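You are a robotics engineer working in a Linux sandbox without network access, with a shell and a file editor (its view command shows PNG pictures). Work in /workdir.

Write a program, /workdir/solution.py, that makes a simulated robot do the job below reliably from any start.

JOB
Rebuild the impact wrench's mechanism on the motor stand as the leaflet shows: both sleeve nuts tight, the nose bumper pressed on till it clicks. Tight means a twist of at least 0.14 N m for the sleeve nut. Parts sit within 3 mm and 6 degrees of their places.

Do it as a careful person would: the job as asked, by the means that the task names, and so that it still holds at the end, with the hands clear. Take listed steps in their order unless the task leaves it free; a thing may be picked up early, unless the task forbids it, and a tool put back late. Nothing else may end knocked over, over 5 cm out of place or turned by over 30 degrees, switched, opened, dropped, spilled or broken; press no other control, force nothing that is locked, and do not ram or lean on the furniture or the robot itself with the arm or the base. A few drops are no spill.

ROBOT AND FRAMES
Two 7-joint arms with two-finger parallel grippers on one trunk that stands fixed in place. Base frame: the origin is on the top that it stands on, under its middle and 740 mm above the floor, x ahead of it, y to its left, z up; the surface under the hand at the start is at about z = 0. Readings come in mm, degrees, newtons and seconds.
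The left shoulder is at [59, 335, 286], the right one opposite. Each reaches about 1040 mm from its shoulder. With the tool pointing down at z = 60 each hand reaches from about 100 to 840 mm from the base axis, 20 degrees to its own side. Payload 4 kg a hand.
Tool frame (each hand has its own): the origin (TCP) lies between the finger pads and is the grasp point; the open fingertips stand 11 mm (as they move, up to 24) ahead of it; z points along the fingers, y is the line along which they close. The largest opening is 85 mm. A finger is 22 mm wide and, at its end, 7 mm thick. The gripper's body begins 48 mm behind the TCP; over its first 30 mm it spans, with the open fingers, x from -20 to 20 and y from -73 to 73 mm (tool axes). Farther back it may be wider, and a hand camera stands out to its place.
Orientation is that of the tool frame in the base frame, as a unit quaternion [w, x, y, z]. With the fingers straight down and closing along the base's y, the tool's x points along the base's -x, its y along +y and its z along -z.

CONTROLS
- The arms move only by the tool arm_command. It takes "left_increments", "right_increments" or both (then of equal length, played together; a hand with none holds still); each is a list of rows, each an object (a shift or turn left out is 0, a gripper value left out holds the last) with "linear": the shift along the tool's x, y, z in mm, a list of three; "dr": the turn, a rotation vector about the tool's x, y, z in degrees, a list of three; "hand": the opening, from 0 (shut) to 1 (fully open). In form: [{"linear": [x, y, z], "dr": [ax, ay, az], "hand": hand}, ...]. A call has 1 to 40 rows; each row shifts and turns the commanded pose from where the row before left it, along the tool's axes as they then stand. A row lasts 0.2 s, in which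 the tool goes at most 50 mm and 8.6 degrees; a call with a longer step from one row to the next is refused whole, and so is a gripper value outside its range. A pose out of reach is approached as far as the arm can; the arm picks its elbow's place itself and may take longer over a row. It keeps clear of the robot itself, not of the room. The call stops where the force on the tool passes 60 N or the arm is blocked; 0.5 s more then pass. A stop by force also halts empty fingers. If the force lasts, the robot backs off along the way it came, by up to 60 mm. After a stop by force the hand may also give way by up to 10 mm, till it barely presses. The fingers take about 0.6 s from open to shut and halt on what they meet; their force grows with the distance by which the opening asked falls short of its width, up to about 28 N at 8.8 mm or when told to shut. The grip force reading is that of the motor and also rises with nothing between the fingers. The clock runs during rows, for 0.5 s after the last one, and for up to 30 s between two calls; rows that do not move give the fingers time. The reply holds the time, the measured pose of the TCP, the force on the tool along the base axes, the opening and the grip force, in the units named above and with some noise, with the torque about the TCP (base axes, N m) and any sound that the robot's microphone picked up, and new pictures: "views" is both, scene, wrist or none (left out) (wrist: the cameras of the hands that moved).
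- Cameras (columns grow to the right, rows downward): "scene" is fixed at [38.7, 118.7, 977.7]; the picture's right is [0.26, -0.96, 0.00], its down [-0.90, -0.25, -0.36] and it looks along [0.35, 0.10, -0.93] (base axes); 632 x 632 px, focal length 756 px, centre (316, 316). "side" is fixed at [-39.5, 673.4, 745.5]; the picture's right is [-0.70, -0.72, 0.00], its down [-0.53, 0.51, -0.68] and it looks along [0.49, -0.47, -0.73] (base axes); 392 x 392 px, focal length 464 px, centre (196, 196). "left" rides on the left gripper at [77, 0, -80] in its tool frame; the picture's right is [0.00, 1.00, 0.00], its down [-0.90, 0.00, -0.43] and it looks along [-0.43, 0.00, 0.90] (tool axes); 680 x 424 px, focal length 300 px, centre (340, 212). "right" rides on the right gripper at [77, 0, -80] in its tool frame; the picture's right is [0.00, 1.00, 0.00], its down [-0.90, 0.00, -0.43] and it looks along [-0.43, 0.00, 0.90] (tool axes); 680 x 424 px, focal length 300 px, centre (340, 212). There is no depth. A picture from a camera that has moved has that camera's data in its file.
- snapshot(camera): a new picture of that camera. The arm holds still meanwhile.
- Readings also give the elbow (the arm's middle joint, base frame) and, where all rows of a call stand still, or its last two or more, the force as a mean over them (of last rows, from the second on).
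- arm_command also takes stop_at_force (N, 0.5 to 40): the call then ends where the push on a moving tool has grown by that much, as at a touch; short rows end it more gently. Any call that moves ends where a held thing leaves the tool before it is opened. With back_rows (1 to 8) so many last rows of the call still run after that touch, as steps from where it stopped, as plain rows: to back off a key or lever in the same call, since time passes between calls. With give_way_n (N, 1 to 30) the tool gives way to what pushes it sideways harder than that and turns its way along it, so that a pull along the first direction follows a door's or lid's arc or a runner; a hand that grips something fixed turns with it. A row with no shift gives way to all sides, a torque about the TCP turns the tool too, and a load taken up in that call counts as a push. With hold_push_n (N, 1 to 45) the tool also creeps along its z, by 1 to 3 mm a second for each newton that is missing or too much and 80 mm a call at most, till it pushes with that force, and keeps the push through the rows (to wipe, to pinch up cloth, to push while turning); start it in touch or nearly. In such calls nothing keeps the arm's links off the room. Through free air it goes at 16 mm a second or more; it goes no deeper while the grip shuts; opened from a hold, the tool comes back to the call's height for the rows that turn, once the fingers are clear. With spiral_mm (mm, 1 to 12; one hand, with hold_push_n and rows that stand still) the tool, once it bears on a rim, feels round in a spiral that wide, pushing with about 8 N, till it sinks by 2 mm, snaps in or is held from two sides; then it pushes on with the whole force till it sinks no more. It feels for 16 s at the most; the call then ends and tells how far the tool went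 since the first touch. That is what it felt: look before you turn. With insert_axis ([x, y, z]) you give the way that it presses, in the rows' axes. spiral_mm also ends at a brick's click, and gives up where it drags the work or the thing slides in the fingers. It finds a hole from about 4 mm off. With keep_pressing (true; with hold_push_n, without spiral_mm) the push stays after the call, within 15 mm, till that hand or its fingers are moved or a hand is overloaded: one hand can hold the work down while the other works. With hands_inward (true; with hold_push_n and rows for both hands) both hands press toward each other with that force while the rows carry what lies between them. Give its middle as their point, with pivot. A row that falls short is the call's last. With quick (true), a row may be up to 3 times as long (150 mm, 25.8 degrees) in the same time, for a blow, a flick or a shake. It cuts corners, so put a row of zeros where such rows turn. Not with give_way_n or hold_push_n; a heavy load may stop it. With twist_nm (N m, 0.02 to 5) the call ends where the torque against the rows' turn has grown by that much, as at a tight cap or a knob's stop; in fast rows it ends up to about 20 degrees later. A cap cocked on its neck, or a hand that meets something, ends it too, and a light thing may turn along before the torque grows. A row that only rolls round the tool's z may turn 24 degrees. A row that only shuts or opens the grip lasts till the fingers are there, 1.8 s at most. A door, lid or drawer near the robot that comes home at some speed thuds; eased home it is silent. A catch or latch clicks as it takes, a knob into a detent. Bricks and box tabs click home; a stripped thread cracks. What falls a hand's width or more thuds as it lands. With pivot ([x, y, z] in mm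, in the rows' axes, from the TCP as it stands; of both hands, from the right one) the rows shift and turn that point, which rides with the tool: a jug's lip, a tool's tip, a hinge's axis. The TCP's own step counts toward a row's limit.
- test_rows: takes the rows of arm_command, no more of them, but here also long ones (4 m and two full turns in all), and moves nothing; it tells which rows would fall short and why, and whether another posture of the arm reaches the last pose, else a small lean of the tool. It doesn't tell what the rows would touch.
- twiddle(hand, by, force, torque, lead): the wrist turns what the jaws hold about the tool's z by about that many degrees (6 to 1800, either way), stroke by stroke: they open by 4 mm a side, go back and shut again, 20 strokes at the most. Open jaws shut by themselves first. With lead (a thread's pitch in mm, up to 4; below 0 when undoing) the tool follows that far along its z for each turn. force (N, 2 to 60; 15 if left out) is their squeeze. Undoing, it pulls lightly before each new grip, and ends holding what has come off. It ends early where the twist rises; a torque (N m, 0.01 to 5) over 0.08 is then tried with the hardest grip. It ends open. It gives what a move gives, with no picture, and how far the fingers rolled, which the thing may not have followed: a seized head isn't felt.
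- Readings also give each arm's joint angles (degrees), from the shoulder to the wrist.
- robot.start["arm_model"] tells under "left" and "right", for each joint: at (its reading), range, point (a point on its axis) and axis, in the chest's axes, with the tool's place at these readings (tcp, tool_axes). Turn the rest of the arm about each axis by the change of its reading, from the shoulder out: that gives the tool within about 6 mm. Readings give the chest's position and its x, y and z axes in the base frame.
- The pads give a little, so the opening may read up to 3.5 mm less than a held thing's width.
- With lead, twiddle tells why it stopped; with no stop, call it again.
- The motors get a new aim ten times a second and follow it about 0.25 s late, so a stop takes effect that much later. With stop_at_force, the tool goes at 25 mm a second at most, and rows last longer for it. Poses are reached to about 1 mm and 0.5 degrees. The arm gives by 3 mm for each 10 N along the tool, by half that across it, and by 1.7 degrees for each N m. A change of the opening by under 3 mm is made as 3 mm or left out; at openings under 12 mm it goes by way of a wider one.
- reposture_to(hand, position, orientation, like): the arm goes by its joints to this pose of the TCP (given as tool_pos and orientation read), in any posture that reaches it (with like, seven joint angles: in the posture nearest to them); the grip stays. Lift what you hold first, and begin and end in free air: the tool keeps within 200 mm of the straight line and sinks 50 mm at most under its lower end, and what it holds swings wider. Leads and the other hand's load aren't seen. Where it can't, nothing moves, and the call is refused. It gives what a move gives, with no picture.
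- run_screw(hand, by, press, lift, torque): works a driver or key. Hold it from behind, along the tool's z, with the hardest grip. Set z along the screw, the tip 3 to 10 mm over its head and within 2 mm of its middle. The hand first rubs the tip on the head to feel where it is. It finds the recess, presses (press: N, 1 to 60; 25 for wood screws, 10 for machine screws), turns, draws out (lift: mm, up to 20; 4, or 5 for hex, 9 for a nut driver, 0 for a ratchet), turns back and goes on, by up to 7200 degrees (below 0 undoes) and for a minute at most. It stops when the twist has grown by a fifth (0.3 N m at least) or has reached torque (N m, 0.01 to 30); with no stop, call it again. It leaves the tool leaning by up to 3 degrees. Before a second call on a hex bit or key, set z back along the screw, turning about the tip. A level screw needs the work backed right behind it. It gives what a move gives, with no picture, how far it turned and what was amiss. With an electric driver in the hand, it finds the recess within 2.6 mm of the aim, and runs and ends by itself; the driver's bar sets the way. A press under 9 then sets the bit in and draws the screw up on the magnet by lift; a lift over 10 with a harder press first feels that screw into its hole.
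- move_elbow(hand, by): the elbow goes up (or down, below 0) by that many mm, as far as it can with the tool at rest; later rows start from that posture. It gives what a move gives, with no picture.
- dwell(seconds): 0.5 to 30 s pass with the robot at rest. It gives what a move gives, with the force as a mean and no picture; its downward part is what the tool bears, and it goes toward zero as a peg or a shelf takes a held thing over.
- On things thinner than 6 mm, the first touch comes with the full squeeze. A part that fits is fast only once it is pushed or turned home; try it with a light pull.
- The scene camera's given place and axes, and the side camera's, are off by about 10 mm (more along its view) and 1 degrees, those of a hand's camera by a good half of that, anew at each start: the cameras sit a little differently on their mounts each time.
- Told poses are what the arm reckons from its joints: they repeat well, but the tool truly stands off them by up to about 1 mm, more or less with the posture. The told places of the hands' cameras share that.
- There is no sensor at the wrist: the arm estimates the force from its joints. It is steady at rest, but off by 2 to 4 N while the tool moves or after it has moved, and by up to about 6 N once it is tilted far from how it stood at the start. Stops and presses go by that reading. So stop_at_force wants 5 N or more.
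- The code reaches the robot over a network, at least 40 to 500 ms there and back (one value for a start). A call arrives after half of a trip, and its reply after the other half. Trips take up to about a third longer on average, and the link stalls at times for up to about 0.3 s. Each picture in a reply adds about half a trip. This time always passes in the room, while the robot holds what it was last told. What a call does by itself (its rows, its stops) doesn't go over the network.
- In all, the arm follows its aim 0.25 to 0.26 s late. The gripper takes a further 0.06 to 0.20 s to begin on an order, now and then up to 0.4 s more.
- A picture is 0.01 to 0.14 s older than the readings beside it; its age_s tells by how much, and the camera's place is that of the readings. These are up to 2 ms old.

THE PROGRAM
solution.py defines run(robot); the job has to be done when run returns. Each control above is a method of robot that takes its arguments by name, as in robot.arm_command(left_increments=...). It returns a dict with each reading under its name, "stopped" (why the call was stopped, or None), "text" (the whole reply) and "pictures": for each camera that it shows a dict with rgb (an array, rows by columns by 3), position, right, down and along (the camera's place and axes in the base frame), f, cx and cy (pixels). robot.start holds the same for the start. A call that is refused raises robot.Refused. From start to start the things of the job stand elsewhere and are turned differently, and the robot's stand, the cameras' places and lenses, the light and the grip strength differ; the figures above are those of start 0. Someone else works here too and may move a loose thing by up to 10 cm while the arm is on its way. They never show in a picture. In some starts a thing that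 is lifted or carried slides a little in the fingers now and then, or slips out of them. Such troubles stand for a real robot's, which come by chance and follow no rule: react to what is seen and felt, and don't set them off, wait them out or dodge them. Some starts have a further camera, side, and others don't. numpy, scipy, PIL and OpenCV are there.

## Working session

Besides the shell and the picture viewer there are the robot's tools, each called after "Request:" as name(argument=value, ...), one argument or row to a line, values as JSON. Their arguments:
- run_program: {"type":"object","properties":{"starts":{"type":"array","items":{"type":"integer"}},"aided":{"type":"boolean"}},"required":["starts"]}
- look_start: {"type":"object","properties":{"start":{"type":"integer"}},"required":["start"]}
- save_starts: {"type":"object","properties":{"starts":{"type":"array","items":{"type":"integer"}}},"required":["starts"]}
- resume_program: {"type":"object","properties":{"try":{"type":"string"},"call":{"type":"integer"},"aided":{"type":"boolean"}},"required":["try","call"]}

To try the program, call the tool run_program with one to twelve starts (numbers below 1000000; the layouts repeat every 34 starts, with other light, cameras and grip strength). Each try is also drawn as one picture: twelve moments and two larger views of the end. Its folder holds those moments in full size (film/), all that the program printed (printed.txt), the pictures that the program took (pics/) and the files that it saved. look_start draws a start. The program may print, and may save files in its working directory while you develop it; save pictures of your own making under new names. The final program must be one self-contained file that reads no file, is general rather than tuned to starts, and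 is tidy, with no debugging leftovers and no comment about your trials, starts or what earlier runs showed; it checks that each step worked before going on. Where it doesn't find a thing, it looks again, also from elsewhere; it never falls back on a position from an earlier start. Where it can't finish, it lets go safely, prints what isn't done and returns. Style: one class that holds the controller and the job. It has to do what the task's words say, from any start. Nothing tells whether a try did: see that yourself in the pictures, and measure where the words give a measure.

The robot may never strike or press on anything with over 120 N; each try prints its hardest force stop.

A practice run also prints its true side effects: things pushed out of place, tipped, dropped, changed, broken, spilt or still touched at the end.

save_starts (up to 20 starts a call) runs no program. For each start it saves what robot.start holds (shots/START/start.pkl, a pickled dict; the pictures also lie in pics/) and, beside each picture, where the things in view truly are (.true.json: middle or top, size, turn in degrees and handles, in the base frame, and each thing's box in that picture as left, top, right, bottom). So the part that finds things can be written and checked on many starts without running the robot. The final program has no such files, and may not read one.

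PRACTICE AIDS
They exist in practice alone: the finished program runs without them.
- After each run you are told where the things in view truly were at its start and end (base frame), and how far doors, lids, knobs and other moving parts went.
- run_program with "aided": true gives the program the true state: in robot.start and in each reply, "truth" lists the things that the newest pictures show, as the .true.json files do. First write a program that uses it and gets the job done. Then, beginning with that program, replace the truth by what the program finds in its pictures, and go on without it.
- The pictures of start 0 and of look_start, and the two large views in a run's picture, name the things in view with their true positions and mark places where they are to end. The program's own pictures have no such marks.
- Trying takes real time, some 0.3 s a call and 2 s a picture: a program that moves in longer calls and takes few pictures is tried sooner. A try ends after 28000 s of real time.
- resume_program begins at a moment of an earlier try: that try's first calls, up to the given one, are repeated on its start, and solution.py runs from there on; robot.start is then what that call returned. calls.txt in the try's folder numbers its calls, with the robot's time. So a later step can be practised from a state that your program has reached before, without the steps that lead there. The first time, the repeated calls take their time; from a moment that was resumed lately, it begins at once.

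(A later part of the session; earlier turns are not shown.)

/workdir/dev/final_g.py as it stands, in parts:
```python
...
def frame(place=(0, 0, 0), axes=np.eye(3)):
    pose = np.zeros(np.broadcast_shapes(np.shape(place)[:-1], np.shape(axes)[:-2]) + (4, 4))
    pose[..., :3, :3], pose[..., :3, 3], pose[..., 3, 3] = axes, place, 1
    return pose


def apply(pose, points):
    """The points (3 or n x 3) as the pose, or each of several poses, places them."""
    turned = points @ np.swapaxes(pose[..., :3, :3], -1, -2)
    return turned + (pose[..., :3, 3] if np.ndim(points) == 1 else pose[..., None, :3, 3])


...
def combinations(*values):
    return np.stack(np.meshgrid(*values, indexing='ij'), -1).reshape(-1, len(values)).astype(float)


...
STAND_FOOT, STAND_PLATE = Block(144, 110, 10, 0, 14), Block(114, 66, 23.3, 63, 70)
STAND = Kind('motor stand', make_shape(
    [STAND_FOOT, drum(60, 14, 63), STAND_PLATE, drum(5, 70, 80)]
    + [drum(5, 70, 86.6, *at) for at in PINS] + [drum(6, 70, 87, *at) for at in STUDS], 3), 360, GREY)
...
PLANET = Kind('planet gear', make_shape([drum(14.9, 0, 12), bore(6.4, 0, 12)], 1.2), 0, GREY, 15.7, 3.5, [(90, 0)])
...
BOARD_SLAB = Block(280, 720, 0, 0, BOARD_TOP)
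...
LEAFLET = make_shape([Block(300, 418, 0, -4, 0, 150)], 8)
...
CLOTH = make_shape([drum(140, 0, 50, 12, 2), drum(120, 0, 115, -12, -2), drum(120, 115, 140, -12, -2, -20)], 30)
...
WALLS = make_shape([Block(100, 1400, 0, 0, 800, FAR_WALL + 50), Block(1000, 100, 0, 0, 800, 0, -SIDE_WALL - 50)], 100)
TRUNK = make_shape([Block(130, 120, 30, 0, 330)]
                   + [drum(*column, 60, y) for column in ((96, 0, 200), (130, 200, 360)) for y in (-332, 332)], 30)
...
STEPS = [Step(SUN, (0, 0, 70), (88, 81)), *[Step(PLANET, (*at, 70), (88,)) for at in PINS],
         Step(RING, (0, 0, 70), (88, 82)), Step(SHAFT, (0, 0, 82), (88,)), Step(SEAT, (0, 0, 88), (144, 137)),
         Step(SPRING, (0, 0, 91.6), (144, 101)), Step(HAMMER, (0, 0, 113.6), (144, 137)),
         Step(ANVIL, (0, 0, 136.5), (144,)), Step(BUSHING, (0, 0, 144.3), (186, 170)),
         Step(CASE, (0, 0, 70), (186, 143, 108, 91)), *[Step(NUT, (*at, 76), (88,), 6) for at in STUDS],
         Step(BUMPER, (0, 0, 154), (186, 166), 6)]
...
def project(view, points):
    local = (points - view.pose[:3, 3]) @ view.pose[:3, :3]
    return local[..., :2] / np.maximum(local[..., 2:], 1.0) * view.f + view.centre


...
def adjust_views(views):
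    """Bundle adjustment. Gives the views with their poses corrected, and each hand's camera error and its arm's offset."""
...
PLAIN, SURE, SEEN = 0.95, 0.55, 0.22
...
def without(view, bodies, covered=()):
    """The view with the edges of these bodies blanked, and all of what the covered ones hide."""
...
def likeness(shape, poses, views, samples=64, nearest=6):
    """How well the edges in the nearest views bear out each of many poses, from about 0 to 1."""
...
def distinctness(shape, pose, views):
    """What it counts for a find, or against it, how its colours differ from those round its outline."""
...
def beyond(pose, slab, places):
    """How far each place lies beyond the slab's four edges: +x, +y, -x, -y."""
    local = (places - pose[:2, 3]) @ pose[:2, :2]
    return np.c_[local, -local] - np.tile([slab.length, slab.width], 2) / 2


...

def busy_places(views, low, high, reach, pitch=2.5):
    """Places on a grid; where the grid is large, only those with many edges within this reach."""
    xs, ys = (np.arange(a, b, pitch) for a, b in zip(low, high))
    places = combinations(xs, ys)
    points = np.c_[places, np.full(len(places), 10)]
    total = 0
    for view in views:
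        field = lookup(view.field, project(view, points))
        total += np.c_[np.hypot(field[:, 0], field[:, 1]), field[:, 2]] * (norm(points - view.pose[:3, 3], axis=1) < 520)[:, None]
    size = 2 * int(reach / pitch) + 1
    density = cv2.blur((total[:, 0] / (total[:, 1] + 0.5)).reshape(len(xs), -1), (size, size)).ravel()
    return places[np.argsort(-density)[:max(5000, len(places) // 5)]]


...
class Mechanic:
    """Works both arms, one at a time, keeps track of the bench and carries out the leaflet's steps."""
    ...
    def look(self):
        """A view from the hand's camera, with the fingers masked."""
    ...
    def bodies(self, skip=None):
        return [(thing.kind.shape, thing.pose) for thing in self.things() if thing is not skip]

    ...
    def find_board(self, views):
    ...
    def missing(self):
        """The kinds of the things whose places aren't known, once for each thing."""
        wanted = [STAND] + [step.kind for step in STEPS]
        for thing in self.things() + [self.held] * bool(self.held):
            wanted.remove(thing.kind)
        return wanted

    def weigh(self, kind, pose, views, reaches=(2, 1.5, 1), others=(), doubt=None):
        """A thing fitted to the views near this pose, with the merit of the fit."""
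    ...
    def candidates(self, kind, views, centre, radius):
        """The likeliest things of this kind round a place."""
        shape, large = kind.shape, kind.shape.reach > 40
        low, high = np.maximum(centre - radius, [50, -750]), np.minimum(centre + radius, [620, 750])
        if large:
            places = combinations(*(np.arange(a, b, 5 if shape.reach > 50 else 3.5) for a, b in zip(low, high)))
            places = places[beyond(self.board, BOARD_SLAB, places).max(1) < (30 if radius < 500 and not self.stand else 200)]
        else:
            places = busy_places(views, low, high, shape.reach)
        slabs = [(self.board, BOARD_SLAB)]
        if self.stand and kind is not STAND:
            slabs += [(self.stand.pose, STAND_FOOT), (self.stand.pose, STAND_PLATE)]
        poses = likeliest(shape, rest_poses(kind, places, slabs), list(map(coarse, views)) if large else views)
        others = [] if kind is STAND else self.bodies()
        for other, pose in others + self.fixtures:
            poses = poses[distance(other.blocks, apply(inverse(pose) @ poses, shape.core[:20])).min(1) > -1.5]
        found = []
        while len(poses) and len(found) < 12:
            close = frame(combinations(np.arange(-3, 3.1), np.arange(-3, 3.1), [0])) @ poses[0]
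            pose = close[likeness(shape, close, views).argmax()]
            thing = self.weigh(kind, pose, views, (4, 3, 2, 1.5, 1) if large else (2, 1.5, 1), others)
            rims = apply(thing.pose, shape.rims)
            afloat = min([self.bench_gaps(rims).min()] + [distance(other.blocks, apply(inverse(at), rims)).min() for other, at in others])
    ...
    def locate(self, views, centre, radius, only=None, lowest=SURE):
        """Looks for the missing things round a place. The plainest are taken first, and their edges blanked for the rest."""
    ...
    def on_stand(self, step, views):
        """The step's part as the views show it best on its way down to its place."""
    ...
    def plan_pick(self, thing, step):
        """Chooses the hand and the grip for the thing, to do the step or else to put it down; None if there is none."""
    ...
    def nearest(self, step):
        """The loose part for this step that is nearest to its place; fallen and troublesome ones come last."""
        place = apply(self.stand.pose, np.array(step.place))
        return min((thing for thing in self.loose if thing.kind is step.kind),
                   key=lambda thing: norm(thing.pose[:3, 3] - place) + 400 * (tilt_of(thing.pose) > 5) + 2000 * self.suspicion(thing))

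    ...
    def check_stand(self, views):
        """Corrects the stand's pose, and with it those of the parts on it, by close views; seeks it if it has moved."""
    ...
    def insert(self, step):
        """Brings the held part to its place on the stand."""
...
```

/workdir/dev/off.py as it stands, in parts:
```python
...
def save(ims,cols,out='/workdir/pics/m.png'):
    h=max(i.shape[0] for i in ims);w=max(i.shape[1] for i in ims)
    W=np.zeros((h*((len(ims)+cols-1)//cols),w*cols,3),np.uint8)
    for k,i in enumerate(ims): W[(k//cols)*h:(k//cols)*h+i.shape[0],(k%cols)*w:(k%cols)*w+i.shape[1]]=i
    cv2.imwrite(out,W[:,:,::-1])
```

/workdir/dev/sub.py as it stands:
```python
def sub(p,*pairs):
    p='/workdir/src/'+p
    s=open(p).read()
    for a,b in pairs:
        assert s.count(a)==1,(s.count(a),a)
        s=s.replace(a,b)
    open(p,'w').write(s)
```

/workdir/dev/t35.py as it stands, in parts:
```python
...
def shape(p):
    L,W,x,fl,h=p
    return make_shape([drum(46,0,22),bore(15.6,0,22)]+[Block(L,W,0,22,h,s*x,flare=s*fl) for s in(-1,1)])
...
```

```bash
cd /workdir && cat src/2_arm.py src/dev_tail.py; cat build.py
```

```text
# ---------------------------------------------------------------- arm and gripper

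SIDE = {'left': 1, 'right': -1}
OPEN, STANDOFF, PARKED = 85.0, 60.0, 910.0
CAMERA = frame([77, 0, -80], turn(Y, -25.48) @ turn(Z, 90))
# Tool poses for the survey by the left hand, mirrored for the right one: x, y, z, yaw, pitch.
SURVEY = [(470, 300, 270, 25, -5), (450, 180, 260, 10, -8), (430, 40, 250, -20, -15), (330, -20, 250, 80, -25),
          (250, 60, 240, 150, -20), (250, 110, 240, 200, -12), (300, 240, 250, 175, 0), (300, 310, 250, 140, 5),
          (340, 335, 250, 100, 15), (400, 335, 250, 60, 2), (380, 130, 250, 100, -20), (330, 290, 240, 85, -12)]


def fingertip(width):
    """How far the fingertips stand ahead of the TCP at this opening."""
    return np.sqrt(57.15 ** 2 - (width / 2 - 5.3) ** 2) - 32.4


@lru_cache(None)
def gripper(width):
    """The hand at this opening (whole mm) in the tool frame: its shape, and points on its surface."""
    half, tip = width / 2, float(fingertip(width))
    fingers = [Block(length, thick, 0, tip - high, tip - low, 0, side * (half + inner + thick / 2))
               for length, inner, thick, low, high in ((22, 0, 7, 0, 37.5), (18, 7, 6.5, 7, 37), (38, 0, 31, 37, 58))
               for side in (-1, 1)]
    body = [Block(40, min(148, width + 100), 0, -78, min(-48, tip - 58)),
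            Block(40, min(148, 129 + 0.3 * width), 0, -78, -52),
            drum(90, -365, -72), Block(36, 46, 0, -115, -72, -48), Block(55, 28, 0, -110, -70, 72),
            Block(60, 96, 0, -175, -130, 60)]
    points = []
    for block, pitch in zip(fingers + body, [3, 3, 4, 4, 8, 8] + [14] * 6):
        rim = np.array([point for point, _ in outline(block, 0, pitch)])
        rim = rim if block.corner else np.r_[rim, corners(block)[::2, :2]]
        levels = np.linspace(block.low, block.high, 2 + int((block.high - block.low) / (4 * pitch)))
        points += [np.c_[rim, np.full(len(rim), z)] for z in levels]
    return make_shape(fingers, 20), np.vstack(points).astype(np.float32)


def reserve(points):
    """The room kept round points of the hand: the farther back from the fingertips, the more."""
    return np.clip(0.08 * (10 - points[:, 2]), 0, 12)


def grip_poses(rows, width):
    """Tool poses in a thing's frame. A row gives the yaw and pitch, how far the fingers stand aside from a point on
    the thing's axis, that point's height, and how far the fingertips reach past it."""
    yaw, pitch, aside, height, inset = rows.T
    return frame(height[:, None] * Z, pointing_down(yaw, pitch)) @ frame(-np.c_[aside, 0 * aside, fingertip(width) - inset])


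def centred(shape, hold):
    """A round thing's pose in the tool frame, once the fingers have closed on its wall or on its two faces."""
    axis = hold[:3, 2]
    axes = Rotation.align_vectors([axis * (Y if abs(axis[1]) > 0.7 else X + Z)], [axis])[0].as_matrix() @ hold[:3, :3]
    return frame(apply(hold, shape.middle) * (X + Z) - axes @ shape.middle, axes)


def leanings(thing):
    """The angles at which the thing may be let go: those from which it falls upright, and as a last resort on its side."""
    shape = thing.kind.shape
    tipping = np.degrees(np.arctan2(shape.blocks[0].corner, shape.balance))
    sideways = [tilt for tilt, _ in thing.kind.lying[:1] if tilt_of(thing.pose) > 60]
    return np.array([0] + [lean for lean in (8, 15, 22, 30, 38, 50, 62, 70) if lean < tipping - 8] + sideways)


def leant(shape, grip, lean):
    """The thing's pose just over the floor, leaning so as to spare the hand some of its tilt."""
    return resting(shape, turn(unit(np.cross(grip[:3, 2], -Z)), lean), np.zeros((1, 2)), 1.2)[0]


def headroom(shape, grip, width, leans):
    """The hand's clearance over the floor as it puts the thing down at each lean."""
    points = gripper(round(width + 8))[1]
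    heights = apply(np.array([leant(shape, grip, lean) @ grip for lean in leans]), points)[..., 2]
    return (2 * heights - reserve(points)).min(1)


def ways_to_take(thing):
    """For each round stretch of the thing, and for a small fallen one's faces: the width, the rows, their grips and merits."""
    shape = thing.kind.shape
    for block in shape.blocks:
        length = block.high - block.low
        if block.solid and 10 < block.length == 2 * block.corner and not block.taper:
            heights = np.linspace(block.low, block.high, 5)[1:4] if length > 10 else [block.low + length / 2]
            rows = combinations([0], range(-140, 141, 10), [0, -6, 6], heights, [1, 3, 6])
            yield block.length, rows, grip_poses(rows, block.length), 0.05 * min(length, 30) - 0.04 * abs(rows[:, 3] - shape.balance)
    if thing.kind in (SUN, PLANET, BUSHING) and tilt_of(thing.pose) > 60:
        length, rows = shape.blocks[0].high, combinations([0, 180], [0], [0, -8, 8], [0], [1, 3, 6])
        yield length, rows, frame(shape.middle, turn(X, 90)) @ grip_poses(rows, length), 0


def slanting_grips(thing, pose):
    """For each way to take the thing in this pose: its width, and the grips all round that can put it down, with their merits."""
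    leans = leanings(thing)
    yaws = frame(axes=turn(Z, np.arange(0, 360, 15) + np.degrees(np.arctan2(pose[2, 1], pose[2, 0]))))
    for width, rows, grips, merits in ways_to_take(thing):
        clear = np.array([headroom(thing.kind.shape, grip, width, leans) > 4 for grip in grips])
        lean, (_, pitch, aside, _, inset) = leans[clear.argmax(1)], abs(rows.T)
        merits = merits - 0.15 * aside - 6 * (inset < 3) - 0.1 * lean - 20 * (lean > 80) - 0.03 * abs(pitch - lean)
        grips = (yaws[:, None] @ grips[clear.any(1)]).reshape(-1, 4, 4)
        merits, tools = np.tile(merits[clear.any(1)], len(yaws)), pose @ grips
        keep = (tilt_of(tools) > 105) & (abs(tools[:, 2, 1]) < 0.6)
        if keep.any():
            yield width, grips[keep], (merits + 0.03 * tilt_of(tools) - 3 * abs(tools[:, 2, 1]))[keep]


def read_arm(model, chest):
    """The arm's measures, from its model turned back to zero angles."""
    points = np.array(model['point'] + [model['tcp']], float) + chest
    axes = np.array(model['axis'] + model['tool_axes'], float)
    for joint in range(7):
        undo = turn(unit(axes[joint]), -model['at'][joint])
        points[joint + 1:] = (points[joint + 1:] - points[joint]) @ undo.T + points[joint]
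        axes[joint + 1:] = axes[joint + 1:] @ undo.T
    upper, fore, hand = np.diff(points[1::2, 2])
    return SimpleNamespace(shoulder=np.r_[points[0, :2], points[1, 2]], upper=upper, fore=fore, hand=hand, wall=-np.inf,
                           signs=np.round(axes[:7].sum(1)), tool=axes[7:], range=np.array(model['range']))


def posture(arm, poses):
    """For each tool pose, with the elbow up: the joint angles, the slack (the angle left to the nearest limit,
    singularity or wall), the elbow's distance from the wall, and two points of the forearm's lower half."""
    wrist = poses[:, :3, 3] - poses[:, :3, 2] * arm.hand - arm.shoulder
    span, upper, fore = norm(wrist, axis=1), arm.upper, arm.fore
    swing = np.arctan2(wrist[:, 1], wrist[:, 0])
    lean = np.arccos(wrist[:, 2] / span) - np.arccos(np.clip((upper ** 2 + span ** 2 - fore ** 2) / (2 * upper * span), -1, 1))
    bend = np.arccos(np.clip((span ** 2 - upper ** 2 - fore ** 2) / (2 * upper * fore), -1, 1))
    rest = Rotation.from_euler('ZY', np.c_[swing, lean + bend]).inv() * Rotation.from_matrix(poses[:, :3, :3] @ arm.tool)
    angles = np.degrees(np.c_[swing, lean, 0 * swing, bend, rest.as_euler('ZYZ')])
    joints = angles * arm.signs
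    elbow = upper * np.c_[np.sin(lean) * np.cos(swing), np.sin(lean) * np.sin(swing), np.cos(lean)]
    gap = arm.shoulder[1] + elbow[:, 1] - arm.wall
    forearm = arm.shoulder + np.stack([wrist + share * (elbow - wrist) for share in (0.25, 0.45)], 1)
    limits = np.c_[joints - arm.range[:, 0], arm.range[:, 1] - joints, 115 - abs(angles[:, 0]), angles[:, 1] + 30,
                   angles[:, 3] - 15, angles[:, 5] - 5, (gap - 85) / 2]
    return SimpleNamespace(joints=joints, slack=limits.min(1), gap=gap, forearm=forearm)


def sweep(start, goal, step, long_way=False):
    """Poses along the straight line to the goal; the tool rolls about its own axis the short or the long way."""
    downright = [Rotation.align_vectors([pose[:3, 2]], [-Z])[0] for pose in (start, goal)]
    first, last = (lean.inv().as_matrix() @ pose[:3, :3] for lean, pose in zip(downright, (start, goal)))
    roll = Rotation.from_matrix(last @ first.T).as_rotvec(degrees=True)[2]
    roll -= 360 * np.sign(roll) * long_way
    leans = [lean.as_rotvec() for lean in downright]
    way = goal[:3, 3] - start[:3, 3]
    count = int(max(norm(way) / step, (abs(roll) + np.degrees(norm(leans[1] - leans[0]))) / 8)) + 1
    share = np.arange(1, count + 1) / count
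    axes = Rotation.from_rotvec(leans[0] + share[:, None] * (leans[1] - leans[0])).as_matrix() @ turn(Z, share * roll)
    return frame(start[:3, 3] + share[:, None] * way, axes @ first)

import pickle, time, traceback
np.set_printoptions(suppress=True, linewidth=200, precision=2)
LOG = open('log.txt', 'w')
COUNT = [0]


def log(*a):
    print(*a, file=LOG, flush=True)


def trace(job, control, a, aim):
    r, h = job.reading, job.hand
    rows = a.get(h + '_increments', [])
    opts = {k: v for k, v in a.items() if k not in (h + '_increments', 'hand', 'position', 'orientation', 'like')}
    log('   >', r['clock'], h[0], control[:7], len(rows), opts or '', job.tool()[:3, 3].round(1), '' if aim is None else difference(job.tool(), aim).round(1), 'F', r[h + '_ft_force'], 'Tz', r[h + '_wrist_torque'][2], 'w', r[h + '_width'], r[h + '_gripper_force'],
        'j', [round(v) for v in r[h + '_joint angles']], (r['stopped'] or '').replace('; the commanded pose is now the measured one', '').replace('the force on the tool changed by as much as was asked; the commanded pose now lies on the row\'s line, as far along as the tool got', 'touch'), r.get('heard') or '')


def slim(view):
    return dict(rgb=view.image, pose=view.pose, f=view.f, centre=view.centre, hand=view.hand, free=view.free.astype(bool))


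def keep_views(name, views):
    COUNT[0] += 1
    pickle.dump([slim(v) for v in views], open(f'{COUNT[0]:03d}_{name}.pk', 'wb'))


def show(name, view, bodies, others=()):
    COUNT[0] += 1
    name = f'{COUNT[0]:03d}_{name}'
    log('  pic', name)
    edges = [project(view, apply(pose, visible_edges(shape, pose, view, others)[0])) for shape, pose in bodies]
    pickle.dump(dict(view=slim(view), edges=edges, poses=[p for _, p in bodies], others=[(s.blocks and [tuple(b) for b in s.blocks], p) for s, p in others]), open(name + '.pk', 'wb'))


TRUTH = [None]


def true_hold(job):
    if TRUTH[0]:
        pose = job.tool() @ job.hold
        c = apply(pose, job.held.kind.shape.middle)
        mine = [t for t in TRUTH[0] if job.held.kind.name in t['name']]
        if mine:
            t = min(mine, key=lambda t: norm(np.array(t['centre']) - c))
            log('  true', (np.array(t['centre']) - c).round(1), 'tilt', t.get('tilt'), round(float(tilt_of(pose))), 'yaw', t.get('yaw'))


class Spy:
    def __init__(self, robot):
        self._r = robot

    def __getattr__(self, name):
        return getattr(self._r, name)

    def snapshot(self, **a):
        r = self._r.snapshot(**a)
        TRUTH[0] = r.get('truth')
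        return r


_run = run


def run(robot):
    try:
        _run(Spy(robot))
    except Exception:
        log(traceback.format_exc())
        print(traceback.format_exc()[-600:])
import sys,glob,re
dev=len(sys.argv)<2 or sys.argv[1]!='final'
text=''.join(open(f).read() for f in sorted(glob.glob('/workdir/src/[1-9]_*.py')))
if dev: text+='\n\n'+open('/workdir/src/dev_tail.py').read()
else: text=''.join(l for l in text.splitlines(True) if not l.rstrip().endswith('#D'))
compile(text,'solution.py','exec')
open('/workdir/solution.py','w').write(text)
print('dev' if dev else 'final',text.count('\n'),'lines')
```

```bash
cd /workdir && ls runs/046_start681/pics/*.png | xargs -n1 basename | tr '\n' ' '; echo; cat runs/046_start681/pics/244_*.json; nproc; free -g; ls dev | tr '\n' ' '
```

```text
000_left.png 000_right.png 000_scene.png 000_side.png 005_right.png 008_right.png 010_right.png 013_right.png 016_right.png 018_right.png 021_right.png 023_right.png 026_right.png 028_right.png 031_right.png 034_right.png 042_left.png 044_left.png 046_left.png 050_left.png 053_left.png 055_left.png 058_left.png 060_left.png 063_left.png 065_left.png 068_left.png 070_left.png 075_left.png 080_left.png 084_left.png 087_left.png 093_left.png 098_left.png 102_left.png 108_left.png 119_left.png 124_left.png 128_left.png 131_left.png 136_left.png 141_left.png 145_left.png 151_left.png 162_left.png 167_left.png 173_left.png 177_left.png 182_left.png 189_left.png 193_left.png 203_left.png 206_left.png 208_left.png 211_left.png 216_left.png 221_left.png 226_left.png 228_left.png 244_right.png 246_right.png 248_right.png 252_right.png 260_left.png 262_left.png 265_left.png 269_left.png 276_right.png 278_right.png 280_right.png 282_right.png 284_right.png 286_right.png 288_right.png 291_right.png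 293_right.png 295_right.png 297_right.png 299_right.png 306_left.png 308_left.png 310_left.png 312_left.png 314_left.png 316_left.png 318_left.png 321_left.png 323_left.png 325_left.png 327_left.png 329_left.png 340_right.png 342_right.png 344_right.png 349_right.png 352_right.png 354_right.png 356_right.png 358_right.png 360_right.png 362_right.png 364_right.png 367_right.png 369_right.png 371_right.png 373_right.png 375_right.png 381_left.png 383_left.png 385_left.png 388_left.png 390_left.png 392_left.png 394_left.png 396_left.png 398_left.png 400_left.png 402_left.png 404_left.png 417_right.png 422_right.png 424_right.png 426_right.png 429_right.png 433_right.png 435_right.png 437_right.png 439_right.png 441_right.png 443_right.png 445_right.png 448_right.png 450_right.png 452_right.png 454_right.png 456_right.png 462_left.png 464_left.png 466_left.png 468_left.png 470_left.png 473_left.png 475_left.png 477_left.png 479_left.png 481_left.png 483_left.png 485_left.png 497_right.png 499_right.png 501_right.png 504_right.png 507_right.png 510_right.png 512_right.png 514_right.png 516_right.png 518_right.png 520_right.png 522_right.png 524_right.png 526_right.png 528_right.png 530_right.png 537_left.png 539_left.png 541_left.png 543_left.png 545_left.png 547_left.png 549_left.png 551_left.png 553_left.png 555_left.png 557_left.png 559_left.png 571_right.png 573_right.png 575_right.png 578_right.png 
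{"position": [254.9, 184.3, 315.8], "right": [0.9393, 0.3433, 0.0003], "down": [0.3093, -0.8466, 0.433], "along": [0.1488, -0.4067, -0.9014], "f": 300.4, "cx": 340.0, "cy": 212.0, "age_s": 0.035}2
               total        used        free      shared  buff/cache   available
Mem:               3           0           3           0           0           3
Swap:              0           0           0
anvil44.pk ba.py base.py blk.py bump_test.py cal.py cal2.py cl.py cloth.pkl col.py core.py cov.py ctx.sh det.py det.txt dims.py drift.py dv.py e1.py e2.py e3.py e4.py e5.py e6.py elbow.py f1.py f2.py fg.py final_g.py geo.py kin.py lf.py lf2.py lib.py mem.py mem2.py mont.py off.py onstand.py ort.py pm.py sh.py shapes0.py shapes1.py slides.py sq.py sq_harness.py sub.py t1.py t10.py t11.py t12.py t13.py t14.py t15.py t16.py t17.py t18.py t19.py t2.py t20.py t21.py t22.py t23.py t24.py t25.py t26.py t27.py t28.py t29.py t3.py t30.py t31.py t32.py t33.py t34.py t35.py t36.py t37.py t38.py t4.py t5.py t6.py t7.py t8.py t9.py x1.py x2.py 
```

```bash
cd /workdir && sed -n 150,260p runs/046_start681/calls.txt | cut -c1-170
```

```text
150 326.8 s arm_command
151 328.7 s arm_command
152 329.1 s snapshot
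153 338.8 s arm_command
154 343.7 s arm_command
155 347.1 s arm_command
156 348.3 s move_elbow
157 350.0 s arm_command
158 350.4 s snapshot
159 352.2 s arm_command
160 354.7 s arm_command
161 356.4 s arm_command
162 356.8 s snapshot
163 358.5 s arm_command
164 360.1 s arm_command
165 363.4 s arm_command
166 365.4 s arm_command
167 367.5 s arm_command
168 372.4 s arm_command
169 373.5 s arm_command
170 374.6 s arm_command
171 375.0 s snapshot
172 378.5 s arm_command
173 378.9 s snapshot
174 382.4 s arm_command
175 382.8 s snapshot
176 386.3 s arm_command
177 387.4 s move_elbow
178 387.8 s snapshot
179 392.2 s arm_command
180 393.3 s arm_command
181 394.4 s move_elbow
182 395.9 s arm_command
183 396.3 s snapshot
184 398.0 s arm_command
185 400.5 s arm_command
186 402.2 s arm_command
187 402.6 s snapshot
188 404.3 s arm_command
189 406.1 s arm_command
190 410.9 s arm_command
191 412.4 s arm_command
192 412.8 s snapshot
193 415.1 s arm_command
194 415.5 s snapshot
195 416.9 s arm_command
196 419.0 s arm_command
197 420.7 s arm_command
198 422.8 s arm_command
199 424.7 s arm_command
200 430.2 s reposture_to
201 433.2 s reposture_to
202 436.2 s reposture_to
203 437.8 s arm_command
204 440.0 s arm_command
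205 441.6 s arm_command
206 443.1 s arm_command
207 446.3 s arm_command
208 446.7 s snapshot
209 450.2 s arm_command
210 450.6 s snapshot
211 454.2 s arm_command
212 454.6 s snapshot
213 459.8 s arm_command
214 463.5 s arm_command
215 465.2 s move_elbow
216 465.6 s snapshot
217 470.7 s arm_command
218 473.7 s reposture_to
219 476.7 s reposture_to
220 479.8 s reposture_to
221 482.0 s arm_command
222 485.4 s arm_command
223 485.8 s snapshot
224 490.1 s arm_command
225 490.4 s snapshot
226 494.0 s arm_command
227 495.1 s move_elbow
228 495.5 s snapshot
229 498.2 s arm_command
230 499.4 s move_elbow
231 499.7 s snapshot
232 504.1 s arm_command
233 516.9 s reposture_to
234 519.9 s reposture_to
235 522.9 s reposture_to
236 527.1 s reposture_to
237 527.5 s snapshot
238 529.4 s reposture_to
239 529.7 s snapshot
240 531.9 s reposture_to
241 532.3 s snapshot
242 537.8 s reposture_to
243 538.1 s snapshot
244 545.5 s reposture_to
245 545.9 s snapshot
246 549.4 s reposture_to
247 549.8 s snapshot
248 554.6 s reposture_to
249 554.9 s snapshot
250 558.5 s reposture_to
251 558.8 s snapshot
252 561.6 s reposture_to
253 561.9 s snapshot
254 566.1 s reposture_to
255 566.5 s snapshot
256 569.9 s reposture_to
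257 570.2 s snapshot
258 573.0 s reposture_to
259 573.4 s snapshot
260 575.0 s arm_command
```

```bash
cd /workdir && cp -r src src_g2 2>/dev/null; python3 build.py && cp solution.py dev/devsol.py && cp dev/final_g.py solution.py && cat > dev/r681.py <<'E'
import sys,glob,json,time,os,pickle
sys.path.insert(0,'/workdir/dev'); os.makedirs('/tmp/w',exist_ok=True); os.chdir('/tmp/w')
import numpy as np
from PIL import Image
import devsol as S
from devsol import *
S.LOG=sys.stdout
RUN=sys.argv[1] if len(sys.argv)>1 else '046_start681'
start=pickle.load(open(sorted(glob.glob('/workdir/shots/*/start.pkl'))[0],'rb'))
class R:
    Refused=KeyError
    def snapshot(s,camera): return {'pictures':{camera:s.p}}
r=R(); r.start=start
j=Mechanic(r)
files=sorted(glob.glob(f'/workdir/runs/{RUN}/pics/*.json'))
def load(f):
    r.p=json.load(open(f)); r.p['rgb']=np.array(Image.open(f[:-4]+'png').convert('RGB')); j.hand=f.split('_')[-1][:-5]; return j.look()
def pics(a,b): return [load(f) for f in files if a<=int(os.path.basename(f)[:3])<=b]
V=[load(f) for f in files[4:28]]
V,j.errors=adjust_views(V)
j.find_board(V)
j.locate(V,j.board[:2,3],480)
st=dict(errors=j.errors,board=j.board,hues=j.hues,stand=j.stand.pose,loose=[(t.kind.name,t.pose) for t in j.loose],fix=[p for _,p in j.fixtures])
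pickle.dump(st,open('/tmp/w/state.pk','wb'))
print(j.stand.pose)
E
python3 dev/r681.py
```

```text
dev 1766 lines
calibration 5697 0.8 [-1.19 -3.03 -1.2  -6.97  2.79 10.34  0.12  0.66 -0.38] [-3.21 -2.35 -1.34 -9.96 -3.62  9.21 -0.05 -0.67  0.37]
board [316.28  64.21   0.  ]
cloth [ -50. -500.   -0.]
found ring gear [308.  209.7  18.1] 0 1.52
found spring seat [233.1 236.7  18.5] 0 1.48
found motor stand [285.2  88.6  55.5] 0 1.45
found hammer spring [408.7   5.4  22.4] 0 1.44
found sleeve nut [ 308.5 -145.9   55. ] 0 1.39
found bronze bushing [192.  -70.9  17.6] 0 1.37
found cam shaft [347.1 307.   43. ] 0 1.3
found planet gear [276.5 437.7   6. ] 0 1.28
found sun gear [314.2 395.8  18. ] 0 1.25
found sleeve nut [308.5 -76.1  55. ] 0 1.22
found planet gear [268.  303.8  18. ] 0 1.22
found planet gear [161.3 254.5   6. ] 0 1.19
found impact hammer [420.  280.1  26.5] 0 1.11
found hammer case [ 416.4 -105.6   60. ] 0 1.08
found anvil [ 138.3 -186.2   24.4] 0 0.98
found nose bumper [ 195.8 -299.8   17.6] 39 0.73
[[  0.95   0.32  -0.   285.22]
 [ -0.32   0.95   0.    88.56]
 [  0.     0.     1.    12.  ]
 [  0.     0.     0.     1.  ]]
```

```bash
cd /workdir && cat > dev/r681b.py <<'E'
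import sys,glob,json,time,os,pickle
sys.path.insert(0,'/workdir/dev'); os.chdir('/tmp/w')
import numpy as np
from PIL import Image
import devsol as S
from devsol import *
S.LOG=sys.stdout
RUN='046_start681'
start=pickle.load(open(sorted(glob.glob('/workdir/shots/*/start.pkl'))[0],'rb'))
class R:
    Refused=KeyError
    def snapshot(s,camera): return {'pictures':{camera:s.p}}
r=R(); r.start=start
j=Mechanic(r)
files=sorted(glob.glob(f'/workdir/runs/{RUN}/pics/*.json'))
def load(f):
    r.p=json.load(open(f)); r.p['rgb']=np.array(Image.open(f[:-4]+'png').convert('RGB')); j.hand=f.split('_')[-1][:-5]; return j.look()
def pics(a,b): return [load(f) for f in files if a<=int(os.path.basename(f)[:3])<=b]
st=pickle.load(open('/tmp/w/state.pk','rb'))
K={k.name:k for k in [s.kind for s in STEPS]}
T=lambda kind,pose: SimpleNamespace(kind=kind,pose=pose,views=[],merit=1,vague=False)
j.errors,j.board,j.hues=st['errors'],st['board'],st['hues']
j.stand=T(STAND,st['stand'])
j.fixtures=list(zip([TRUNK,WALLS,LEAFLET,CLOTH],st['fix']))
j.loose=[T(K[n],p) for n,p in st['loose'] if n not in('sun gear','planet gear')]
j.built=[T(s.kind,j.stand.pose@frame(s.place)) for s in STEPS[:3]]
E
cat > dev/r681c.py <<'E'
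exec(open('/workdir/dev/r681b.py').read())
true=np.array([305,68,88.])
tiles=[]
for a,b in((203,211),(244,252),(340,349),(417,429)):
    views=pics(a,b)
    print('----',a,b,len(views))
    j.check_stand(views)
    j.on_stand(STEPS[3],views)
    rest=[without(v,j.bodies()) for v in views]
    pose=frame([305,68,82])
    for vs,n in((views,'all'),(rest,'rest')):
        t=j.weigh(PLANET,pose,vs,(3,2,1.5,1),j.bodies())
        print(n,t.pose[:3,3],(inverse(j.stand.pose)@t.pose)[:3,3],round(t.merit,2),round(distinctness(PLANET.shape,t.pose,vs),2),likeness(PLANET.shape,t.pose[None],vs))
    c=j.stand.pose[:2,3]
    P=busy_places(rest,c-150,c+150,PLANET.shape.reach)
    print('busy nearest',norm(P-true[:2],axis=1).min(),len(P))
    print([(apply(t.pose,PLANET.shape.middle).round().tolist(),round(t.merit,2)) for t in j.candidates(PLANET,rest,c,150)[:5]])
    row=[]
    for v in views[:4]:
        p=project(v,true).round().astype(int)
        im=np.pad(v.image,((60,60),(60,60),(0,0)))[p[1]:p[1]+120,p[0]:p[0]+120]
        row.append(cv2.resize(im,(360,360),interpolation=cv2.INTER_CUBIC) if im.shape[:2]==(120,120) else np.zeros((360,360,3),np.uint8))
    row+= [np.zeros((360,360,3),np.uint8)]*(4-len(row))
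    tiles.append(np.hstack(row))
Image.fromarray(np.vstack(tiles)).resize((1080,1080)).save('/tmp/w/t.png')
E
python3 dev/r681c.py
```

```text
---- 203 211 4
stand [ 0.17 -0.01  0.01  0.   -0.01  0.09] 0.31
  pic 001_stand
on stand [(0.0, 0.0), (16.5, 0.0)]
all [305.  68.  82.] [ 25.1  -13.32  69.99] 0 -0.09 [0.]
rest [305.  68.  82.] [ 25.1  -13.32  69.99] 0 -0.09 [0.]
busy nearest 13.057550836509717 5000
[([358.0, 24.0, 19.0], np.float64(0.14)), ([360.0, 22.0, 19.0], np.float64(0.12)), ([361.0, 17.0, 19.0], np.float64(0.11)), ([153.0, 52.0, 7.0], np.float64(0.04)), ([182.0, 130.0, 9.0], np.float64(0.12))]
---- 244 252 4
stand [-0.8   0.03 -0.    0.    0.   -0.01] 0.45
  pic 002_stand
on stand [(-0.0, 0.09), (16.6, 0.1)]
all [305.    68.56  82.09] [ 25.69 -12.56  70.08] 0.86 -0.02 [0.45]
rest [305.03  68.53  82.09] [ 25.72 -12.58  70.08] 0.83 -0.02 [0.44]
busy nearest 9.85687169584721 5000
[([288.0, 222.0, 19.0], np.float64(0.3)), ([286.0, 220.0, 19.0], np.float64(0.29)), ([291.0, 226.0, 19.0], np.float64(0.28)), ([169.0, 202.0, 8.0], np.float64(0.16)), ([373.0, 84.0, 19.0], np.float64(0.08))]
---- 340 349 4
stand [ 0.07  0.05 -0.    0.01  0.   -0.09] 0.5
  pic 003_stand
on stand [(0.1, 0.08), (15.4, 0.08)]
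all [305.09  68.52  82.09] [ 25.74 -12.59  70.08] 0.91 -0.03 [0.49]
rest [305.09  68.54  82.09] [ 25.73 -12.58  70.08] 0.89 -0.03 [0.48]
busy nearest 9.374371773472106 5000
[([285.0, 218.0, 19.0], np.float64(0.32)), ([287.0, 221.0, 20.0], np.float64(0.31)), ([359.0, 83.0, 34.0], np.float64(0.25)), ([359.0, 81.0, 34.0], np.float64(0.23)), ([362.0, 90.0, 34.0], np.float64(0.2))]
---- 417 429 5
stand [ 0.02 -0.14  0.    0.01  0.    0.02] 0.57
  pic 004_stand
on stand [(0.0, 0.05), (16.2, 0.1)]
all [304.91  68.48  82.11] [ 25.51 -12.57  70.1 ] 0.84 -0.02 [0.44]
rest [304.94  68.48  82.11] [ 25.54 -12.56  70.11] 0.82 -0.02 [0.44]
busy nearest 14.509363513837219 5000
[([325.0, 190.0, 19.0], np.float64(0.22)), ([391.0, 226.0, 20.0], np.float64(0.08)), ([401.0, -25.0, 19.0], np.float64(0.12)), ([394.0, 234.0, 19.0], np.float64(0.13)), ([392.0, 227.0, 19.0], np.float64(0.09))]
```

```bash
cd /workdir && python3 - <<'E'
exec(open('/workdir/dev/sub.py').read())
sub('3_vision.py',
('''def busy_places(views, low, high, reach, pitch=2.5):
    """Places on a grid; where the grid is large, only those with many edges within this reach."""
''','''def busy_places(views, low, high, reach, slabs, pitch=2.5):
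    """Places on a grid; where the grid is large, only those on these raised slabs or with many edges within this reach."""
'''),
('''    return places[np.argsort(-density)[:max(5000, len(places) // 5)]]
''','''    keep = density >= np.sort(density)[-max(5000, len(places) // 5):][0]
    return places[np.any([keep] + [beyond(pose, slab, places).max(1) <= 0 for pose, slab in slabs], 0)]
'''))
sub('4_job.py',
('''        if large:
            places = combinations(*(np.arange(a, b, 5 if shape.reach > 50 else 3.5) for a, b in zip(low, high)))
''','''        slabs = [(self.board, BOARD_SLAB)]
        if self.stand and kind is not STAND:
            slabs += [(self.stand.pose, STAND_FOOT), (self.stand.pose, STAND_PLATE)]
        if large:
            places = combinations(*(np.arange(a, b, 5 if shape.reach > 50 else 3.5) for a, b in zip(low, high)))
'''),
('''            places = busy_places(views, low, high, shape.reach)
        slabs = [(self.board, BOARD_SLAB)]
        if self.stand and kind is not STAND:
            slabs += [(self.stand.pose, STAND_FOOT), (self.stand.pose, STAND_PLATE)]
''','''            places = busy_places(views, low, high, shape.reach, slabs[1:])
'''))
E
python3 build.py && cp solution.py dev/devsol.py && cp dev/final_g.py solution.py && cat > dev/r681c.py <<'E'
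exec(open('/workdir/dev/r681b.py').read())
base=list(j.loose)
for a,b in((244,252),(340,349),(417,429)):
    views=pics(a,b); j.loose=list(base)
    print('----',a,b,len(views)); t=time.time()
    j.check_stand(views)
    j.locate(views,j.stand.pose[:2,3],150,PLANET,SURE)
    print(round(time.time()-t,1),'s')
    if PLANET not in j.missing():
        plan=j.plan_pick(j.nearest(STEPS[3]),STEPS[3]); print(plan is not None)
j.loose=[]; j.leads=[]
t=time.time(); j.locate(pics(276,329),j.board[:2,3],700); print(round(time.time()-t,1),'s',[k.name for k in j.missing()])
E
python3 dev/r681c.py
```

```text
dev 1767 lines
---- 244 252 4
stand [-0.64  0.01 -0.    0.    0.    0.07] 0.45
  pic 001_stand
found planet gear [305.   68.6  88.1] 0 0.8
3.8 sTraceback (most recent call last):
  File "/workdir/dev/r681c.py", line 10, in <module>
    plan=j.plan_pick(j.nearest(STEPS[3]),STEPS[3]); print(plan is not None)
  File "/workdir/dev/devsol.py", line 1313, in plan_pick
    square = step and self.serves(hand, step) and self.square_plan(thing, step)
                                                  ~~~~~~~~~~~~~~~~^^^^^^^^^^^^^
  File "/workdir/dev/devsol.py", line 1287, in square_plan
    plans = list(self.usable(thing, thing.pose, kind.width, grips, 0)) if tilt_of(thing.pose) < 2 else []
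            ~~~~^^^^^^^^^^^^^^^^^^^^^^^^^^^^^^^^^^^^^^^^^^^^^^^^^^^^^^
  File "/workdir/dev/devsol.py", line 1269, in usable
    hem = self.hem.query(tips[..., :2], distance_upper_bound=12)[0]
          ^^^^^^^^^^^^^^
AttributeError: 'NoneType' object has no attribute 'query'
```

```bash
cd /workdir && echo "j.hem=KDTree(np.zeros((0,2)))" >> dev/r681b.py && python3 dev/r681c.py 2>&1 | grep -v '  not'
```

```text
---- 244 252 4
stand [-0.64  0.01 -0.    0.    0.    0.07] 0.45
  pic 001_stand
found planet gear [305.   68.6  88.1] 0 0.8
3.7 s
plan planet gear right True pitch 0 pick 0 w 15.7 27.7 merit 5.4
True
---- 340 349 4
stand [ 0.08  0.05 -0.    0.01  0.   -0.09] 0.5
  pic 002_stand
found planet gear [305.1  68.5  88.1] 0 0.86
2.5 s
plan planet gear right True pitch 0 pick 0 w 15.7 27.7 merit 5.3
True
---- 417 429 5
stand [ 0.02 -0.14  0.    0.01  0.    0.02] 0.57
  pic 003_stand
found planet gear [305.1  68.5  88.1] 0 0.78
4.1 s
plan planet gear right True pitch 0 pick 0 w 15.7 27.7 merit 5.4
True
found ring gear [308.  209.6  18. ] 0 1.45
found hammer spring [408.4   5.6  22.4] 0 1.38
found spring seat [233.2 236.6  18.5] 0 1.37
found sleeve nut [ 308.3 -145.5   55. ] 0 1.37
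found bronze bushing [191.9 -71.   17.5] 0 1.36
found sleeve nut [308.1 -75.8  55. ] 0 1.31
found cam shaft [347.1 306.8  43. ] 0 1.24
found impact hammer [420.2 280.   26.5] 0 1.09
found hammer case [ 416.2 -105.4   60. ] 0 1.08
found anvil [ 138.2 -186.2   24.4] 0 0.94
found planet gear [305.6  68.4  88.1] 0 0.88
found nose bumper [ 196.4 -299.7   18. ] 39 0.72
90.8 s []
```

```bash
cd /workdir && python3 build.py final && cp solution.py dev/final_h.py && rm -rf src_h && cp -r src src_h && diff dev/final_g.py solution.py; df -h /workdir | tail -1
```

```text
final 1659 lines
722,723c722,723
< def busy_places(views, low, high, reach, pitch=2.5):
<     """Places on a grid; where the grid is large, only those with many edges within this reach."""
---
> def busy_places(views, low, high, reach, slabs, pitch=2.5):
>     """Places on a grid; where the grid is large, only those on these raised slabs or with many edges within this reach."""
733c733,734
<     return places[np.argsort(-density)[:max(5000, len(places) // 5)]]
---
>     keep = density >= np.sort(density)[-max(5000, len(places) // 5):][0]
>     return places[np.any([keep] + [beyond(pose, slab, places).max(1) <= 0 for pose, slab in slabs], 0)]
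1084a1086,1088
>         slabs = [(self.board, BOARD_SLAB)]
>         if self.stand and kind is not STAND:
>             slabs += [(self.stand.pose, STAND_FOOT), (self.stand.pose, STAND_PLATE)]
1089,1092c1093
<             places = busy_places(views, low, high, shape.reach)
<         slabs = [(self.board, BOARD_SLAB)]
<         if self.stand and kind is not STAND:
<             slabs += [(self.stand.pose, STAND_FOOT), (self.stand.pose, STAND_PLATE)]
---
>             places = busy_places(views, low, high, shape.reach, slabs[1:])
/dev/vda        252G   27G   56G  33% /
```

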